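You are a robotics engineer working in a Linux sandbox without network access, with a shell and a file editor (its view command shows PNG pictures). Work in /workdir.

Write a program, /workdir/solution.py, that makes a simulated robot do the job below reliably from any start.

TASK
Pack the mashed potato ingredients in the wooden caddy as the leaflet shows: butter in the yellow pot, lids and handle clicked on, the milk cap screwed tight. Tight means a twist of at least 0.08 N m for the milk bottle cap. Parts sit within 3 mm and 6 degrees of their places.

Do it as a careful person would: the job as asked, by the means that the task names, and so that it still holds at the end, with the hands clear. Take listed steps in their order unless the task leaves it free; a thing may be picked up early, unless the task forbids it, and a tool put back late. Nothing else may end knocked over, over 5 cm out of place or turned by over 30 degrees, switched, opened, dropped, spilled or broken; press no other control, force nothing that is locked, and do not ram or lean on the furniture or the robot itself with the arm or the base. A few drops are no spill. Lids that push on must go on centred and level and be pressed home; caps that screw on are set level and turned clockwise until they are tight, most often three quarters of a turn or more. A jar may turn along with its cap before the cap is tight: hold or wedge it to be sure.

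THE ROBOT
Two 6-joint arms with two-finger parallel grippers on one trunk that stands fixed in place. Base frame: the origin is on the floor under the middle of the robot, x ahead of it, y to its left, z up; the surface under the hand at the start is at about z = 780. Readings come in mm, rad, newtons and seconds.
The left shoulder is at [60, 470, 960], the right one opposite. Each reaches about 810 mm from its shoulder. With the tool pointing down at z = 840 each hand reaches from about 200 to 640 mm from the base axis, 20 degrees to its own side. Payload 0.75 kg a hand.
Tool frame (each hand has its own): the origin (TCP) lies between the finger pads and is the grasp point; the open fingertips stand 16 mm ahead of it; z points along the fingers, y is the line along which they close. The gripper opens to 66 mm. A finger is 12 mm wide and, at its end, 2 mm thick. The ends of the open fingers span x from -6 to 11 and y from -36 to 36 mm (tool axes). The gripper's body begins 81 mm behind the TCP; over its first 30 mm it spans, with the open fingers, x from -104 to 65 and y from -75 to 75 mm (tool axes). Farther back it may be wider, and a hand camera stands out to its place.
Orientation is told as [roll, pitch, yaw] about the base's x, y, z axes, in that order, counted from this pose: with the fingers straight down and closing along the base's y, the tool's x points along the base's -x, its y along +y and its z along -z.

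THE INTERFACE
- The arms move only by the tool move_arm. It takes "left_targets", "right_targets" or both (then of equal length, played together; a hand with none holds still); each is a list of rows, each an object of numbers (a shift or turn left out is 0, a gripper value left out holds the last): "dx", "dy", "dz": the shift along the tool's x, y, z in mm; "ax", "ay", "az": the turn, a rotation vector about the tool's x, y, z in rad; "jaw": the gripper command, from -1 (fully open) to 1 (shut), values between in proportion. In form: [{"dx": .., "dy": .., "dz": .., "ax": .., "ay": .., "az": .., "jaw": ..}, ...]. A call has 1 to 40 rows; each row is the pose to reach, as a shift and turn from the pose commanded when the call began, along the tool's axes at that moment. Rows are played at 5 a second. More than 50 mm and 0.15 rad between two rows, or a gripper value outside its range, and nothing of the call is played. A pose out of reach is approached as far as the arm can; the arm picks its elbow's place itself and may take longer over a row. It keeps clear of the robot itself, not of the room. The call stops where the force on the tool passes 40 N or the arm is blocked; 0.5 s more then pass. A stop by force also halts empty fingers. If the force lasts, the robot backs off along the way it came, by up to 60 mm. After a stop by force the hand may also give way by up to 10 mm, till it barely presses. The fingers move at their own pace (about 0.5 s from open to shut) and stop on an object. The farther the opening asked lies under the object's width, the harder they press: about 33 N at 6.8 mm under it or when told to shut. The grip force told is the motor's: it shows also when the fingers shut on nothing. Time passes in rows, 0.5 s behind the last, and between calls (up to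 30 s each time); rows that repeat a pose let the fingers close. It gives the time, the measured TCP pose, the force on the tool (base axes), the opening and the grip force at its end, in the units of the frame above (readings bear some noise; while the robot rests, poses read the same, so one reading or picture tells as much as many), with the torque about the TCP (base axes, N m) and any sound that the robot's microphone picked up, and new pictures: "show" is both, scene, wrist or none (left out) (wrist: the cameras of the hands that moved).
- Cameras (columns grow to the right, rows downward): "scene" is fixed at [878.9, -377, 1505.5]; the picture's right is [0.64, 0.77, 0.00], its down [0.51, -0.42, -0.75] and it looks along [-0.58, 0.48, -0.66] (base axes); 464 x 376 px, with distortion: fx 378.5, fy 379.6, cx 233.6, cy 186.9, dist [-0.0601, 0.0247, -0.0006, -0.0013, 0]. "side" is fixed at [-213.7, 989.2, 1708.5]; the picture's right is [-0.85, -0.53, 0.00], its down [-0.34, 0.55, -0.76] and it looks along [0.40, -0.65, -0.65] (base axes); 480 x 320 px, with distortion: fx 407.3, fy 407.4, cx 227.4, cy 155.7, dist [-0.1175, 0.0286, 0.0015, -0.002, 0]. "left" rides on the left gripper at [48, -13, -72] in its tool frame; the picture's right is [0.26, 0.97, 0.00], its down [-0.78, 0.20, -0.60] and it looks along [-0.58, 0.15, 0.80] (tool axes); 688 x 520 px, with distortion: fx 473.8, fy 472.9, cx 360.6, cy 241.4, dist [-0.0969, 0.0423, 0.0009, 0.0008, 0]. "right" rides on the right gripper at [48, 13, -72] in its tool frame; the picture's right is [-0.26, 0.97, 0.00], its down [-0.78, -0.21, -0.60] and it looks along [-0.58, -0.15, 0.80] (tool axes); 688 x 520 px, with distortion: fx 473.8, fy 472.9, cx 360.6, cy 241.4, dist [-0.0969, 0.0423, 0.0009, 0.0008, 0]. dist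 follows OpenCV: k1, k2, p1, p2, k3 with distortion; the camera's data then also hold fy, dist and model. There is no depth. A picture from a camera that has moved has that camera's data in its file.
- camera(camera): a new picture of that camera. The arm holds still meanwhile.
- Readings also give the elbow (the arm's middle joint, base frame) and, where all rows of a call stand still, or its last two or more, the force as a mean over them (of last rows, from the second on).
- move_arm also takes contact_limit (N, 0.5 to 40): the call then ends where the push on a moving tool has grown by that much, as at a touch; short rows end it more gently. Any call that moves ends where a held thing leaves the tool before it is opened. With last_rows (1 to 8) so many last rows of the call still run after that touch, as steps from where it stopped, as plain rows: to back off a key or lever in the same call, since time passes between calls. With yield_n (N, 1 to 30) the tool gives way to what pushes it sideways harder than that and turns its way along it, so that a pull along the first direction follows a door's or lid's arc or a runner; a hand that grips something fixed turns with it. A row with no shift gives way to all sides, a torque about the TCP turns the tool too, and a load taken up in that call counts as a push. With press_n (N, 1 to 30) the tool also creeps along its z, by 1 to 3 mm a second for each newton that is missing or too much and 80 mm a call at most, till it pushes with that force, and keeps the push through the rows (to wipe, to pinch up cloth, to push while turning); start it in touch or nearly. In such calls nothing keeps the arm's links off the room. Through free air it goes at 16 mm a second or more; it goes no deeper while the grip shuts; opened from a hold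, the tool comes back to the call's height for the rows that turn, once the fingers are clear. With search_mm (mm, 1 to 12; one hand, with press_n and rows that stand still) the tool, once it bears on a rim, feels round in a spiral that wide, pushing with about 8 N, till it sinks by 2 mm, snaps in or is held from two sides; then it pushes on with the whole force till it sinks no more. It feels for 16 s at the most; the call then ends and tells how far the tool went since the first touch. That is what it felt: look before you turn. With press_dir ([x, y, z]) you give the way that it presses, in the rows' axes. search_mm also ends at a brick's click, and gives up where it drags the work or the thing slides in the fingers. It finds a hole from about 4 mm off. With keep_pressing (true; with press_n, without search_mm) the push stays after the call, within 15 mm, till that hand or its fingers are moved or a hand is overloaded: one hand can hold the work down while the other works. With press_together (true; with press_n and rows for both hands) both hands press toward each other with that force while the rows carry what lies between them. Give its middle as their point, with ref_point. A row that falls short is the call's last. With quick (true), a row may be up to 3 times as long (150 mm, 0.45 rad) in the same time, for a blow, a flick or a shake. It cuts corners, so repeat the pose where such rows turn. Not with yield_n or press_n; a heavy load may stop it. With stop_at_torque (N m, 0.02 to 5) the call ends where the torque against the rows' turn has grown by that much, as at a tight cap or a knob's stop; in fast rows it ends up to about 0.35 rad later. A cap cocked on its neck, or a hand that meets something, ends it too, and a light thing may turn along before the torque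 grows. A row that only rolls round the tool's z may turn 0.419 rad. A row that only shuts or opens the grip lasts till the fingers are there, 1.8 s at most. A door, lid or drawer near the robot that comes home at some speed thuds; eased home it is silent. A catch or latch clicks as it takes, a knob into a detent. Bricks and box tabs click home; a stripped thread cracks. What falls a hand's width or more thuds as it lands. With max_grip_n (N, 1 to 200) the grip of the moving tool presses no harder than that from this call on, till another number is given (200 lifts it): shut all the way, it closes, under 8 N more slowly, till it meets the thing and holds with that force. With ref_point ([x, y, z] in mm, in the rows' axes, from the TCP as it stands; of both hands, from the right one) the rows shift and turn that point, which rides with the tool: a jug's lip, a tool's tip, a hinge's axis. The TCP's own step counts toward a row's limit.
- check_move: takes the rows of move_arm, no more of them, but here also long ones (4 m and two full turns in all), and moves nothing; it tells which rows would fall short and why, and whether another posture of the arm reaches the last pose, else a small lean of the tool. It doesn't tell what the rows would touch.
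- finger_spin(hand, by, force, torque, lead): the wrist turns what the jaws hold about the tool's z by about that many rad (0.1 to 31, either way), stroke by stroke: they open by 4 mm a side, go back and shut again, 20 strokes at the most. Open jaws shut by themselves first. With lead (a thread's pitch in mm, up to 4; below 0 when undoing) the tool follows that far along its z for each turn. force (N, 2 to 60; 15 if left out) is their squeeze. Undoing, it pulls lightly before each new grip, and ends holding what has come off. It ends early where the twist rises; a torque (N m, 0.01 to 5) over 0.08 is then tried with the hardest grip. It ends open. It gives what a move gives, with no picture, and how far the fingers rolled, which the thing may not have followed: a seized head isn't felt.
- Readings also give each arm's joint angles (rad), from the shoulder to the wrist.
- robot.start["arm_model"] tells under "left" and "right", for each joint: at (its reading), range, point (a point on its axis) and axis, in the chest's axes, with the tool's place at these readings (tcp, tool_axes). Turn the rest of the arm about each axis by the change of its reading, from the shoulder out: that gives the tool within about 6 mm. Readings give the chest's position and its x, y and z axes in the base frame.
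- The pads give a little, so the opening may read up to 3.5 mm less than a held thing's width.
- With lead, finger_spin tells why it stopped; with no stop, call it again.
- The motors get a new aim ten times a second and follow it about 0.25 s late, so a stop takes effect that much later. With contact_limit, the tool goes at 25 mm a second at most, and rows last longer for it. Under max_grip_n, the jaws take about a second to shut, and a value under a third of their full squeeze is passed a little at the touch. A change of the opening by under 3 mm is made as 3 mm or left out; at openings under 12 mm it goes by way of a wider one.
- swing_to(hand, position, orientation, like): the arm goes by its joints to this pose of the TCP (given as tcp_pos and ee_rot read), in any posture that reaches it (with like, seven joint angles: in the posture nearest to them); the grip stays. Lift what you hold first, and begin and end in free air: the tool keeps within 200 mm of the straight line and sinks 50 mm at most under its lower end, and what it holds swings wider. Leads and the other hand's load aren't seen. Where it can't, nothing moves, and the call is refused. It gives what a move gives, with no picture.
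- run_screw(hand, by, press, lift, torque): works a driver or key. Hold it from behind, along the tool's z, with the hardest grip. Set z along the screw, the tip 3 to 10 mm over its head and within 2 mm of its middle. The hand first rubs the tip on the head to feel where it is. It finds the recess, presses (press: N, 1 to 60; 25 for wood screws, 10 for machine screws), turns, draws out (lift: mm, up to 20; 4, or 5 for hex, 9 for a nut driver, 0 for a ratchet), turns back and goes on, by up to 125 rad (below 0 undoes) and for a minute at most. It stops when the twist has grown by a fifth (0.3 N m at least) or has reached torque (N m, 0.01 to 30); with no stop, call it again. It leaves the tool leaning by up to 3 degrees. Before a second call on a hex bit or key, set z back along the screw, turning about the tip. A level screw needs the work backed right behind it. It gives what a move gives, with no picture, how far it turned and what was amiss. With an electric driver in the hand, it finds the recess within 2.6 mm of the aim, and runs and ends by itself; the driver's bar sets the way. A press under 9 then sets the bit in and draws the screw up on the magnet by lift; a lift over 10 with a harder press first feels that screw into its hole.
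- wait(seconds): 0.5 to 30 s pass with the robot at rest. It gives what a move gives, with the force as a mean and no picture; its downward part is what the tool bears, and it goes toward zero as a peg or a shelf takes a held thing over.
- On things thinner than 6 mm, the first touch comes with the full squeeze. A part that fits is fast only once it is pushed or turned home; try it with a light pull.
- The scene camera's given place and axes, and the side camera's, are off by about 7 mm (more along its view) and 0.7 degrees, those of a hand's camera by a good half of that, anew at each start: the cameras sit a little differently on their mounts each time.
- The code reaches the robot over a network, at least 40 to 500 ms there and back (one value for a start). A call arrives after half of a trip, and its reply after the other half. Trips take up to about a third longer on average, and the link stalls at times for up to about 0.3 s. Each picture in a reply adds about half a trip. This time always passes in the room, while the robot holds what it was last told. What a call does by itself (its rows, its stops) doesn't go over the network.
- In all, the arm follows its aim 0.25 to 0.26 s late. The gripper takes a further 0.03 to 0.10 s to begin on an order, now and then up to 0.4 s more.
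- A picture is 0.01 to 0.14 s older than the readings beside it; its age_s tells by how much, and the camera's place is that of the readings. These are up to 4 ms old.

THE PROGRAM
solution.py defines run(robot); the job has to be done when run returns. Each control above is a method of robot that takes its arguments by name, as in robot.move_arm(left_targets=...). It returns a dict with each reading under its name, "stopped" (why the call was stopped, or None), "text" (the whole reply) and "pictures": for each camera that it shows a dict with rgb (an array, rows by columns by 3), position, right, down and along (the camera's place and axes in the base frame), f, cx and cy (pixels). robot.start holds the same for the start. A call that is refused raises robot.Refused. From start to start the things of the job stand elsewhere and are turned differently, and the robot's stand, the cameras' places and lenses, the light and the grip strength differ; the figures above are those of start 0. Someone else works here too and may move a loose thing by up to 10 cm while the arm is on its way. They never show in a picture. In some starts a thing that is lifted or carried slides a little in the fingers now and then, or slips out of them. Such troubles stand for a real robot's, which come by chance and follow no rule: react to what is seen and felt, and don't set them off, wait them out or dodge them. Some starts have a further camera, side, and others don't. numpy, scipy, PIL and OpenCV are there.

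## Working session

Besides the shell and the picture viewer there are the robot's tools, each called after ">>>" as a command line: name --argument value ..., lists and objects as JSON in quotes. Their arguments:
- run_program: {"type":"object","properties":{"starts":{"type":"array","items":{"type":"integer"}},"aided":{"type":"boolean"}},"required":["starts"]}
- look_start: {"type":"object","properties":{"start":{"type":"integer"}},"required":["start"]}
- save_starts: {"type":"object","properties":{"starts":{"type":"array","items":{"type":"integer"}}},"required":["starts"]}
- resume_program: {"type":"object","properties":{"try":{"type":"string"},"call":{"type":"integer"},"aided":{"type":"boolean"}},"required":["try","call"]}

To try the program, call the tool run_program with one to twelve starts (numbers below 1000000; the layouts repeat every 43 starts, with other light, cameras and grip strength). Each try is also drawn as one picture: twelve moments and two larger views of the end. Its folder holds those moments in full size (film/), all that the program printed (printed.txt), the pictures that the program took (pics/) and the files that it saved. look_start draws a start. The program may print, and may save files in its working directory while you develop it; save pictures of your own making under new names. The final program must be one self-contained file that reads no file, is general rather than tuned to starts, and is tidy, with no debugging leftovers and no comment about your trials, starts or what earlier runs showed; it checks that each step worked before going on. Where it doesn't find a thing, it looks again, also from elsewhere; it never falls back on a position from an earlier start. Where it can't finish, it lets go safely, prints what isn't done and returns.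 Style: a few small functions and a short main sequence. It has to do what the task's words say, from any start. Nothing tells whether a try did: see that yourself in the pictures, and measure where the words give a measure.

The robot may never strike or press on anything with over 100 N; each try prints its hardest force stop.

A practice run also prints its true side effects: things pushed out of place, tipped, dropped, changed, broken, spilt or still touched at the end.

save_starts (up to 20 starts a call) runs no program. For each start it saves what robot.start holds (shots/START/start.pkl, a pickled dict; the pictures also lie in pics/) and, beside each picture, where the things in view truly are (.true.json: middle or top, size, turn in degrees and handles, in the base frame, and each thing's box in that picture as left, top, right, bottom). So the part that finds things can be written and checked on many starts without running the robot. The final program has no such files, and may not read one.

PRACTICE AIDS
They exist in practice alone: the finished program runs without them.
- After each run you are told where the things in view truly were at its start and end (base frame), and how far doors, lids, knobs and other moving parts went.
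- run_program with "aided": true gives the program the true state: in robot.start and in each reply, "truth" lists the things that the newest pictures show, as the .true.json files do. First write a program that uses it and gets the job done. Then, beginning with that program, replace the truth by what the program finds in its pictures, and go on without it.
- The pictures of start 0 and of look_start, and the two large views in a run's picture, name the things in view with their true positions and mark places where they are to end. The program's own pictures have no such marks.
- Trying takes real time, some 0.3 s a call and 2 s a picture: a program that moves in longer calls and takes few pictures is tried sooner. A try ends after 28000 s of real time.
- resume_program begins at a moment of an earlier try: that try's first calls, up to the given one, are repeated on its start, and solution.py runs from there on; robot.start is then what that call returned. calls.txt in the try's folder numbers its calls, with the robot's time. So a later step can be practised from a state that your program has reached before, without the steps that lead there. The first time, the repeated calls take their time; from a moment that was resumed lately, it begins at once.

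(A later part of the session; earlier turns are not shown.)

>>> resume_program --try "013_start6" --call 67 --aided true

```text
start 6: the program ran to its end; ended at 436 s after 100 calls; force stops 0; side effects: caddy cross1 is still touched; picture: runs/022_start6/film.png
truly, at the start (base frame, mm): long divider middle [560.0, -330.0, 811.0], turned -90.0 degrees; short divider middle [515.0, -330.0, 811.0], turned -90.0 degrees; short divider middle [470.0, -330.0, 811.0], turned -90.0 degrees; garlic pot middle [344.0, 320.0, 820.0], turned -33.0 degrees; celery leaves pot middle [353.0, 240.0, 820.0], turned -90.0 degrees; cream cheese pot middle [353.0, 155.0, 820.0], turned -90.0 degrees; butter pot middle [455.0, 351.0, 820.0], turned 156.0 degrees; butter cube middle [443.0, 240.0, 804.0], turned -78.0 degrees; small milk bottle middle [363.0, -245.0, 837.0], turned -90.0 degrees; salt shaker middle [408.0, -370.0, 823.0], turned -90.0 degrees; pepper shaker middle [408.0, -432.0, 823.0], turned -90.0 degrees; purple pot lid middle [533.0, 240.0, 798.0], turned -90.0 degrees; green pot lid middle [443.0, 155.0, 798.0], turned -90.0 degrees; blue pot lid middle [533.0, 325.0, 798.0], turned -90.0 degrees; yellow pot lid middle [533.0, 155.0, 798.0], turned -90.0 degrees; milk bottle cap middle [348.0, -315.0, 799.0], turned -90.0 degrees
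truly, at the end (base frame, mm): long divider middle [419.0, -54.0, 817.0], turned -89.0 degrees; short divider middle [515.0, -330.0, 811.0], turned -90.0 degrees; short divider middle [417.0, -14.0, 850.0], turned -180.0 degrees; garlic pot middle [344.0, 320.0, 820.0], turned -33.0 degrees; celery leaves pot middle [353.0, 240.0, 820.0], turned -90.0 degrees; cream cheese pot middle [353.0, 155.0, 820.0], turned -90.0 degrees; butter pot middle [455.0, 351.0, 820.0], turned 156.0 degrees; butter cube middle [443.0, 240.0, 804.0], turned -78.0 degrees; small milk bottle middle [363.0, -245.0, 837.0], turned -90.0 degrees; salt shaker middle [408.0, -370.0, 823.0], turned -90.0 degrees; pepper shaker middle [408.0, -432.0, 823.0], turned -90.0 degrees; purple pot lid middle [533.0, 240.0, 798.0], turned -90.0 degrees; green pot lid middle [443.0, 155.0, 798.0], turned -90.0 degrees; blue pot lid middle [533.0, 325.0, 798.0], turned -90.0 degrees; yellow pot lid middle [533.0, 155.0, 798.0], turned -90.0 degrees; milk bottle cap middle [348.0, -315.0, 799.0], turned -90.0 degrees
26 [ 1.1 -0.6  0.1  0.3 -2.8 -0.3] caddy 0.76 301 [ 0.4 -3.2  0.2 -0.  -0.   0.1]
   ends [-3.   0.6 -8.1] [-2.8  1.8  1.1]
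      start miss [ 0.3 -0.3 -0.4  0.1  0.2 -0.1]
   watch q 0.73 n 224 [ 0.8 -0.2 -0.3 -0.2 -2.   0.4] caddy 0.76 301 [ 0.8 -0.2 -0.2  0.  -0.   0.2]
   ends [ 0.1  0.5 -8.8] [ 0.2  0.2 -2.4]
   down     [-0.2 -1.4 -2.  -0.1 -0.1 -0.1] F [-4. -5. -1.] gap 3.8 
   TRUE [(array([ 1., -4., 25.]), 0, -90.0)]
 pick left short divider q 0.76 n 105 [-1.49  0.57 -1.1  -0.11 -0.05 -0.09]
   gap 3.9 miss [ 0.22 -0.79  0.43] [ 0.9  -0.9   0.17  0.21  0.07  0.25]
   watch q 0.70 n 133 [ 1.5 -0.8  0.8 -0.4  0.9 -0.7] caddy 0.64 445 [ 1.4 -0.5 -0.  -0.1 -0.   0. ]
   ends [ 0.1 -0.5 22.8] [ 0.1  1.1 20.9]
      start miss [ 0.4  0.2 -0.3  0.1 -0.  -0.2]
   watch q 0.69 n 133 [-0.2 -0.3 -0.1  0.2  0.5 -0.3] caddy 0.65 440 [ 0.3 -0.2  0.2  0.  -0.2  0. ]
   ends [ 0.3  0.2 11.1] [ 0.3  1.  10.5]
      start miss [ 0.5 -0.9 -1.5 -0.3  0.1  0.1]
   watch q 0.68 n 123 [ 0.1 -0.2  0.1 -0.5 -0.5  0.4] caddy 0.62 437 [-0.5 -0.1  0.1  0.1  0.  -0. ]
   ends [-0.5 -1.   1.2] [-0.5 -1.9  1.9]
      start miss [ 0.1  0.5  0.4  0.1 -0.  -0.1]
   watch q 0.67 n 128 [-0.2  0.2 -0.7  0.1  1.3  0.1] caddy 0.62 434 [ 0.4  0.3  0.   0.  -0.1  0.1]
   ends [-1.3 -1.1 -0.9] [-0.8 -2.6 10.6]
      start miss [ 0.7 -0.2 -0.9 -0.  -0.1 -0. ]
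   watch q 0.67 n 126 [-0.4  0.  -0.8 -0.1  1.3  0.1] caddy 0.64 435 [-0.3 -0.6 -0.  -0.  -0.   0.3]
   ends [-3.6 -2.8 -1. ] [-3.1 -1.7 10.9]
      start miss [-0.3 -0.3 -0.4 -0.1  0.  -0.3]
   watch q 0.64 n 132 [-0.5  0.1 -0.5  0.1  0.9  0.2] caddy 0.63 433 [-0.2 -0.1  0.  -0.   0.1  0. ]
   ends [-1.8 -0.2 -1.2] [-1.2 -2.1 11.8]
      start miss [ 0.1 -0.4 -1.   0.1  0.1 -0.1]
   watch q 0.65 n 126 [-0.3 -0.5 -0.5 -0.3  1.  -0.1] caddy 0.63 435 [ 0.6  0.5 -0.4 -0.  -0.1  0.2]
   ends [-3.6 -1.1 -0.7] [-3.   1.8 11. ]
      start miss [-1.2  0.1 -0.1  0.3  0.  -0. ]
   watch q 0.62 n 132 [-0.3  0.1 -0.4  0.3  0.5 -0.1] caddy 0.65 431 [-0.   0.1 -0.1  0.   0.   0. ]
   ends [-2.2 -1.  -0.8] [-1.5 -2.4 12.9]
      start miss [ 0.4  0.5 -1.7  0.1 -0.1 -0. ]
   watch q 0.63 n 131 [-0.2  0.1 -0.2  0.1  0.6  0.1] caddy 0.64 431 [-0.2 -0.1  0.1 -0.   0.   0.1]
   ends [-3.5 -2.7 -0.9] [-2.8 -1.7 12.8]
      start miss [-0.3 -1.  -2.  -0.   0.   0. ]
   watch q 0.65 n 134 [-0.4 -0.1 -0.1 -0.1  0.6 -0. ] caddy 0.64 434 [-0.1 -0.  -0.2 -0.   0.   0. ]
   ends [-1.7  0.6 -0.8] [-1.1  0.1 12.2]
      start miss [-0.2  0.5  0.3  0.  -0.1 -0.2]
```

```bash
cd /workdir && wc -l src/*.py *.py && cat build.sh
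```

```text
   224 src/a_geom.py
   192 src/b_model.py
   183 src/c_view.py
   170 src/d_arm.py
   180 src/e_find.py
   127 src/f_move.py
    42 src/g_survey.py
    45 src/h_grip.py
   103 src/i_carry.py
    10 an2.py
    16 an3.py
    40 ba.py
    67 cad.py
    26 ck.py
    26 col.py
     9 cov.py
    79 devlog.py
    89 dv.py
    25 e1.py
    20 e2.py
    65 eng.py
    19 explore.py
    18 fi.py
    13 fing.py
    43 fing2.py
    19 fr.py
    19 id.py
    18 kerr.py
    37 kfit.py
    24 kin0.py
  1266 lib.py
    22 loadlog.py
    27 m1.py
    21 m2.py
    59 m3.py
    14 mont.py
    19 pl.py
    16 plot.py
    12 s1.py
  1368 solution.py
    20 t_a.py
    23 t_b.py
    30 t_id.py
    16 t_survey.py
    61 t_tmp.py
    34 t_trim.py
    17 tr.py
     7 tri.py
  4980 total
#!/bin/bash
cd /workdir
if [ -n "$1" ]; then cat src/*.py devlog.py "$@" > solution.py; else cat src/*.py > solution.py; fi
cat src/*.py > lib.py
python3 -m py_compile solution.py && wc -l solution.py
```

```bash
cd /workdir && cat src/a_geom.py src/b_model.py
```

```text
"""Packs the mash kit into its caddy, in the order of the leaflet.

All places are in the caddy's frame (mm): the origin lies under the caddy's middle on the board's top, x points away
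from the robot, y to its left, z up. Each arm learns its own errors from pictures of the caddy and the board.
"""
from copy import copy
from functools import cached_property, lru_cache, partial
from itertools import product
from operator import itemgetter

import cv2
import numpy as np
from scipy.spatial import ConvexHull
from scipy.spatial.transform import Rotation


# ---------------------------------------------------------------- poses

X, Y, Z = np.eye(3)
first = itemgetter(0)
DOWN = np.diag([-1.0, 1.0, -1.0])


def turn(vector):
    return cv2.Rodrigues(np.asarray(vector, float))[0]


def pose(place=(0, 0, 0), axes=np.eye(3)):
    T = np.eye(4)
    T[:3, :3], T[:3, 3] = axes, place
    return T


def inverse(T):
    return pose(-T[:3, :3].T @ T[:3, 3], T[:3, :3].T)


def apply(T, points):
    return points @ T[:3, :3].T + T[:3, 3]


def from_twist(x):
    return pose(x[:3], turn(x[3:]))


def to_twist(T):
    return np.concatenate([T[:3, 3], Rotation.from_matrix(T[:3, :3]).as_rotvec()])


def shifted(T, by):
    return pose(T[:3, 3] + by, T[:3, :3])


def between(A, B, share):
    return A @ from_twist(to_twist(inverse(A) @ B) * share)


def spins(T, step):
    """The poses that T takes as it turns round its own z in such steps."""
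    return T @ np.array([pose(axes=turn(spin * Z)) for spin in np.arange(0, 6.28, step)])


def levelled(T, height):
    """The upright pose nearest to T at that height."""
    return pose([*T[:2, 3], height], turn(np.arctan2(T[1, 0] - T[0, 1], T[0, 0] + T[1, 1]) * Z))


def unit(v):
    return v / (np.linalg.norm(v, axis=-1, keepdims=True) + 1e-12)


def angle_between(a, b):
    return np.arccos(np.clip(unit(a) @ unit(b), -1, 1))


def spread(*deviations):
    return np.diag(np.square(deviations))


def in_outer_frame(T, covariance):
    """A twist's covariance in the frame T, told in the frame that T is given in."""
    R = T[:3, :3]
    A = np.block([[R, np.cross(T[:3, 3], R.T).T], [np.zeros((3, 3)), R]])
    return A @ covariance @ A.T


def slopes(function, x, steps):
    """The Jacobian of a pose-valued function, as twists in the outer frame."""
    back = inverse(function(x))
    return np.array([to_twist(function(x + d) @ back) / step for d, step in zip(np.diag(steps), steps)]).T


# ---------------------------------------------------------------- shapes

class Solid:
    """A convex body, for hiding and for collisions."""

    def __init__(self, corners):
        self.corners = np.array(corners, float)
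        hull = ConvexHull(self.corners)
        self.planes = hull.equations[np.unique(hull.equations.round(4), axis=0, return_index=True)[1]]
        self.facets = self.corners[hull.simplices]

    def moved(self, T):
        solid = copy(self)
        solid.corners, solid.facets, solid.planes = apply(T, self.corners), apply(T, self.facets), self.planes @ inverse(T)
        return solid

    def dots(self, gap):
        """Points on the surface, about that far apart."""
        found = [self.corners]
        for facet in self.facets:
            n = int(np.linalg.norm(facet - np.roll(facet, 1, axis=0), axis=1).max() / gap) + 1
            found.append(np.array([(i, j, n - i - j) for i in range(n + 1) for j in range(n + 1 - i)]) @ facet / n)
        found = np.vstack(found)
        return found[np.unique(np.round(found / gap), axis=0, return_index=True)[1]]

    def distance(self, points):
        return (points @ self.planes[:, :3].T + self.planes[:, 3]).max(-1)

    def hides(self, eye, points, grown):
        a = self.planes[:, :3] @ eye + self.planes[:, 3] - grown
        b = points @ self.planes[:, :3].T + self.planes[:, 3] - grown
        t = a / (a - b + 1e-12)
        enter = np.where((a > 0) & (b < 0), t, 0).max(1)
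        leave = np.where((a < 0) & (b > 0), t, 1).min(1)
        return (enter < leave) & ~((a > 0) & (b > 0)).any(1)


class Shape:
    """Solids, edge samples (point, direction) and the cones whose outlines show as edges."""

    def __init__(self, solids=(), lines=(), cones=()):
        self.solids, self.lines, self.cones = list(solids), list(lines), list(cones)

    def __add__(self, other):
        return Shape(self.solids + other.solids, self.lines + other.lines, self.cones + other.cones)

    def moved(self, T):
        return Shape([solid.moved(T) for solid in self.solids],
                     [np.c_[apply(T, rows[:, :3]), rows[:, 3:] @ T[:3, :3].T] for rows in self.lines],
                     [(T @ own, *sizes) for own, *sizes in self.cones])

    def edges(self, eye):
        found = list(self.lines)
        for T, r0, z0, r1, z1 in self.cones:
            x, y, z = apply(inverse(T), eye)
            cosine = (r0 + (r1 - r0) / (z1 - z0) * (z - z0)) / max(np.hypot(x, y), 1e-6)
            for side in (1, -1) if abs(cosine) < 1 else ():
                angle = np.arctan2(y, x) + side * np.arccos(cosine)
                out = np.array([np.cos(angle), np.sin(angle), 0])
                found.append(line(apply(T, r0 * out + z0 * Z), apply(T, r1 * out + z1 * Z), 3))
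        return np.vstack(found)

    def hides(self, eye, points, grown=-0.4):
        hidden = np.zeros(len(points), bool)
        for solid in self.solids:
            hidden |= solid.hides(eye, points, grown)
        return hidden

    def clearance(self, points, enough):
        """The least distance to the points, or `enough` if it is more."""
        for solid in self.solids:
            near = ((points > solid.corners.min(0) - enough) & (points < solid.corners.max(0) + enough)).all(1)
            enough = solid.distance(points[near]).min(initial=enough)
        return enough

    def dots(self, gap):
        return np.vstack([solid.dots(gap) for solid in self.solids])


def clearance(points, bodies, enough=15.0):
    """The least distance between points and (shape, pose) pairs, or `enough` if it is more."""
    for shape, T in bodies:
        own = apply(T, np.vstack([solid.corners for solid in shape.solids]))
        near = ((points > own.min(0) - enough) & (points < own.max(0) + enough)).all(1)
        if near.any():
            enough = shape.clearance(apply(inverse(T), points[near]), enough)
    return enough


def line(a, b, gap):
    a, b = np.array(a, float), np.array(b, float)
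    n = max(int(np.linalg.norm(b - a) / gap), 1)
    return np.c_[a + np.outer((np.arange(n) + 0.5) / n, b - a), np.tile(unit(b - a), (n, 1))]


def circle(radius, z, n, T=np.eye(4)):
    angle = np.arange(n) * 2 * np.pi / n
    out = np.c_[np.cos(angle), np.sin(angle), np.zeros(n)]
    return np.c_[apply(T, radius * out + z * Z), np.cross(Z, out) @ T[:3, :3].T]


def corners(xs, ys, zs):
    return np.array([[x, y, z] for x in xs for y in ys for z in zs], float)


def frame(xs, ys, z, gap):
    ring = corners(xs, ys, [z])[[0, 1, 3, 2]]
    return [line(a, b, gap) for a, b in zip(ring, np.roll(ring, 1, axis=0))]


def block(xs, ys, zs):
    return Shape([Solid(corners(xs, ys, zs))])


def box(xs, ys, zs, gap=3):
    uprights = [line(c, [c[0], c[1], zs[1]], gap) for c in corners(xs, ys, zs[:1])]
    return block(xs, ys, zs) + Shape(lines=frame(xs, ys, zs[0], gap) + frame(xs, ys, zs[1], gap) + uprights)


def prism(outline, ys):
    """A solid from an outline of (x, z) pairs."""
    return Shape([Solid([[x, y, z] for x, z in outline for y in ys])])


def turned(profile, rims, T=np.eye(4)):
    """A body of revolution from (radius, height) pairs; rims are the circles that show as edges."""
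    shape = Shape(lines=[circle(r, z, int(10 + 1.4 * r), T) for r, z in rims])
    for (r0, z0), (r1, z1) in zip(profile, profile[1:]):
        if z1 > z0:
            ends = np.vstack([circle(r0, z0, 16, T), circle(r1, z1, 16, T)])[:, :3]
            shape += Shape([Solid(ends)], cones=[(T, r0, z0, r1, z1)])
    return shape


# ---------------------------------------------------------------- the kit and the gripper

BOARD_X, BOARD_Y, TABLE = (-115.2, 175.2), (-420, 420), -12
WALL_TOP, FLOOR, RIB_TOP, SOCKET_Y, POST_X = 32.8, 7, 25.3, 125.4, 145
DIVIDER_XS, DIVIDER_Y = (142.5, 97.5, 52.5), -280
OPEN, PAD = 66.0, np.array([3.6, 0, 10])


def caddy_shape():
    outer, inner = ((-79.2, 79.2), (-116.3, 116.3)), ((-71.3, 71.3), (-108.4, 108.4))
    shape = Shape(lines=frame(*outer, WALL_TOP, 5) + frame(*inner, WALL_TOP, 6) + frame(*outer, 0.4, 7))
    shape.lines += [line(c, c + WALL_TOP * Z, 5) for c in corners(*outer, [0])]
    shape.lines += [circle(15.9, 15, 20, pose([-36.5, y, 0])) for y in (-57, -91.3)]
    shape += block(*outer, (0, FLOOR))
    for side in (1, -1):
        shape += block((side * inner[0][1], side * outer[0][1]), outer[1], (0, WALL_TOP))
        shape += block(outer[0], (side * inner[1][1], side * outer[1][1]), (0, WALL_TOP))
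        shape += turned([(9.6, 0), (9.6, 33.2)], [(9.6, 33.2)], pose([0, side * SOCKET_Y, 0]))
    return shape


def board_shape():
    shape = block(BOARD_X, BOARD_Y, (TABLE, -1.9)) + Shape(lines=frame(BOARD_X, BOARD_Y, -1.9, 8))
    for side in (1, -1):
        shape += turned([(10.9, 0), (10.9, 27)], [(10.9, 27), (10.9, 0.3)], pose([POST_X, side * SOCKET_Y, 0]))
    return shape


def room_shape():
    """What else the hands must keep clear of: the tops, the dividers' holders and the things behind the board."""
    shape = block(BOARD_X, BOARD_Y, (TABLE, 0)) + block((-900, 900), (-900, 900), (-200, TABLE))
    for x, y in product(DIVIDER_XS, (-55, 55)):
        shape += block((x - 10, x + 10), (DIVIDER_Y + y - 8, DIVIDER_Y + y + 8), (0, 13))
    shape += prism([(190, TABLE), (350, 250), (500, 250), (500, TABLE)], (10, 450))
    return shape + block((235, 600), (-430, 10), (TABLE, 150)) + block((205, 600), (-750, -425), (TABLE, 120))


@lru_cache(maxsize=None)
def finger_shape(gap):
    """Both fingers in the tool's frame."""
    blade = [[8.5, 0, 15.9], [-1.2, 0, 15.9], [8.5, 2.2, 15.9], [-1.2, 2.2, 15.9], [-23.4, 6.1, -45],
             [17, 19.4, -25], [17, 4, -25], [-30, 8, -64], [21, 35, -64], [-30, 35, -64]]
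    knuckle = [[x, y, z] for y in (4, 24) for x, z in ((16, -33), (22, -40), (25, -50), (24, -80), (-30, -80))]
    shape = Shape()
    for side in (1, -1):
        own = [(np.array(points) + gap / 2 * Y) * [1, side, 1] for points in (blade, knuckle)]
        outline = [line(own[0][a], own[0][b], 2) for a, b in ((1, 4), (2, 5), (0, 1))]
        shape += Shape([Solid(points) for points in own], outline)
    return shape


@lru_cache(maxsize=None)
def finger_dots(gap):
    return finger_shape(gap).dots(6)


PALM = (block((-35, 35), (-80, 80), (-116, -77)) + block((42, 74), (-28, 28), (-96, -61))
        + prism([(-119, -116), (-106, -88), (-35, -106), (-35, -140), (-66, -148)], (-29, 29))
        + block((-40, 40), (-40, 40), (-225, -116)))
FOREARM = block((-45, 45), (-45, 45), (-330, 0))
PALM_DOTS, FOREARM_DOTS = PALM.dots(13), FOREARM.dots(30)
CADDY, BOARD, ROOM = caddy_shape(), board_shape(), room_shape()
SCENE = CADDY + BOARD


class Part:
    """A loose thing. Its frame has the origin in the middle of its foot; pose is None while it is not found."""

    squeeze, seat, spin_steps, depth = 200, None, (np.pi / 12, np.pi / 12), 38

    def __init__(self, name, shape, side, place, hold):
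        self.name, self.shape, self.side, self.place = name, shape, side, place
        self.hold, self.width = hold
        self.pose, self.packed, self.dots = None, False, shape.dots(6)
        self.height = self.dots[:, 2].max()

    @property
    def goal(self):
        return self.seat.pose @ self.place

    @property
    def body(self):
        return self.shape, self.pose

    def grips(self):
        """Pairs of a cost and a pose of the tool in the part's frame."""
        return [(0, grip_pose(self.hold * Z, 0, tilt)) for tilt in TILTS]


class Round(Part):
    """A turned part; paint gives colours by stretches of its profile, as (radius, height, radius, height, colour)."""

    def __init__(self, name, kind, colour, side, place, seat=None, squeeze=200):
        profile, rims, paint, hold = ROUND_KINDS[kind]
        self.depth = {'lid': 10, 'cap': 12, 'top': 8, 'cube': 21, 'shaker': 12}.get(kind, 38)
        super().__init__(name, turned(profile, rims), side, pose(place), (hold, 2 * profile[0][0]))
        self.kind, self.profile, self.rims, self.seat, self.squeeze = kind, profile, rims, seat, squeeze
        self.paint = [(*stretch[:4], stretch[4] or colour) for stretch in paint]


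class Cube(Round):
    """The butter: sought like a round part, fitted and gripped by its faces."""

    spin_steps = np.pi / 2, np.pi / 12

    def __init__(self, name, seat):
        super().__init__(name, "cube", "butter", 1, (0, 0, 35), seat, squeeze=4)
        self.shape, self.width = box((-12.5, 12.5), (-12.5, 12.5), (0, 25)), 25


class Divider(Part):
    """A slotted plate that runs along its own x; it starts in its holder."""

    spin_steps = np.pi, np.pi

    def __init__(self, name, half, slots, start_x, place):
        ends = [-half] + [slot + side * 3.25 for slot in slots for side in (-1, 1)] + [half]
        bridge, shape = (0.2, 19) if slots[0] else (19, 37.8), Shape()
        for k, xs in enumerate(zip(ends, ends[1:])):
            shape += box(xs, (-2.5, 2.5), bridge if k % 2 else (0.2, 37.8), 4)
        super().__init__(name, shape, -1, place, (29, 5))
        self.half, self.slots, self.depth = half, slots, 26 if slots[0] else 38
        self.pose = pose([start_x, DIVIDER_Y, 0], turn(np.pi / 2 * Z))

    def grips(self):
        spots = [x for x in range(-60, 61, 10) if abs(x) < self.half - 15 and min(abs(x - np.array(self.slots))) > 12]
        return [((x / 60) ** 2, grip_pose([x, 0, self.hold], 0, tilt)) for x in spots for tilt in TILTS]


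class Handle(Part):
    """The bow of steel tube; it runs along its own x and starts in its posts."""

    spin_steps = np.pi, np.pi

    def __init__(self):
        bar = pose([0, 0, 138], turn(np.pi / 2 * Y))
        shape = turned([(8.8, -48), (8.8, 48)], [], bar)
        for side in (1, -1):
            shape += turned([(3.9, 4), (3.9, 116)], [], pose([side * SOCKET_Y, 0, 0]))
            shape += turned(sorted([(3.9, side * 50), (3.9, side * 105)]), [], bar)
            shape += Shape([Solid(corners([side * 103], (-4, 4), (134, 142)).tolist()
                                  + corners([side * 121, side * 129], (-4, 4), (114, 132)).tolist())])
        across = turn(np.pi / 2 * Z)
        super().__init__("handle", shape, -1, pose([0, 0, 0], across), (138, 17.6))
        self.pose, self.depth = pose([POST_X, 0, 0], across), 30

    def grips(self):
        return [(0, grip_pose(self.hold * Z, roll, tilt)) for tilt in TILTS[::2] for roll in TILTS[::2]]


TILTS = np.radians(np.arange(-70, 71, 5))
ROUND_KINDS = {
    "pot": ([(25, 0), (25, 54), (23.5, 55.8)], [(24.8, 0.5), (25, 28.1), (25, 44.6), (25.1, 54.1), (21.6, 55.8)],
            [(25, 3, 25, 25, "white"), (25, 31, 25, 42, None), (25, 33, 25, 40, None), (25, 47, 25, 53, "white")], 44),
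    "lid": ([(27.9, 0), (27.9, 11.2)], [(27.9, 0), (27.8, 11.2)], [(28, 3, 28, 9, None), (24, 12, 8, 12, None)], 8),
    "cube": ([(14, 0), (14, 25)], [(14, 0), (14, 25)], [(13, 5, 13, 20, None), (9, 25, 3, 25, None)], 21),
    "bottle": ([(24.2, 0), (24.2, 60), (21.6, 67.5), (19, 72), (12.8, 76), (12.8, 91)],
               [(24.2, 2.1), (24.2, 32.7), (24.2, 55.4), (12.7, 91)],
               [(24, 6, 24, 28, "white"), (24, 36, 24, 52, None), (23, 62, 16, 74, "white"), (9, 91, 3, 91, "white")], 50),
    "cap": ([(17.4, 0), (17.4, 13.7)], [(17, 0), (17.4, 13.7)], [(17, 3, 17, 11, None), (14, 14, 4, 14, None)], 9),
    "shaker": ([(14, 0), (14, 56.3), (11.6, 56.3), (11.6, 61), (9.8, 63.2)], [(14, 1.1), (14, 56.3), (9.7, 63.2)],
               [(14, 5, 14, 25, None), (14, 30, 14, 52, None), (8, 63, 3, 63, None)], 45),
    "top": ([(14.3, 0), (14.3, 8), (12.6, 10.5)], [(14.3, 1), (14.3, 8), (11.5, 10.5)], [(11, 10, 4, 10, None)], 7.5),
}


def grip_pose(point, roll, tilt):
    """The tool's pose with its pads on a point, closing along y; a tilt above zero lowers the camera's side."""
    return pose(point, turn(roll * X) @ turn(-tilt * Y) @ DOWN) @ pose(-PAD)


def kit():
    """The caddy, then the parts in the order of the leaflet."""
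    caddy = Part("caddy", CADDY, 0, None, (0, 0))
    caddy.pose, caddy.packed = np.eye(4), True
    dividers = [Divider("long divider", 108, [-37, 37], DIVIDER_XS[0], pose([0, 0, FLOOR], turn(np.pi / 2 * Z))),
                Divider("left short divider", 71, [0], DIVIDER_XS[2], pose([0, 37, FLOOR])),
                Divider("right short divider", 71, [0], DIVIDER_XS[1], pose([0, -37, FLOOR]))]
    cells = {"yellow": (37, 0), "green": (-37, 0), "blue": (37, 74), "purple": (-37, 74)}
    pots = {colour: Round(colour + " pot", "pot", colour, 1, (*cell, FLOOR)) for colour, cell in cells.items()}
    lids = [Round(colour + " lid", "lid", colour, 1, (0, 0, 47), pot) for colour, pot in pots.items()]
    bottle = Round("milk bottle", "bottle", "red", -1, (37, -74, FLOOR))
    shakers = [Round("salt", "shaker", "white", -1, (-36.7, -57, FLOOR)),
               Round("pepper", "shaker", "dark", -1, (-36.7, -91.2, FLOOR))]
    tops = [Round(shaker.name + " top", "top", "steel", -1, (0, 0, 56.5), shaker) for shaker in shakers]
    parts = [*dividers, *pots.values(), Cube("butter", pots["yellow"]), *lids, bottle,
             Round("milk cap", "cap", "red", -1, (0, 0, 80), bottle), *shakers, *tops, Handle()]
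    for part in parts:
        part.seat = part.seat or caddy
    return [caddy, *parts]
```

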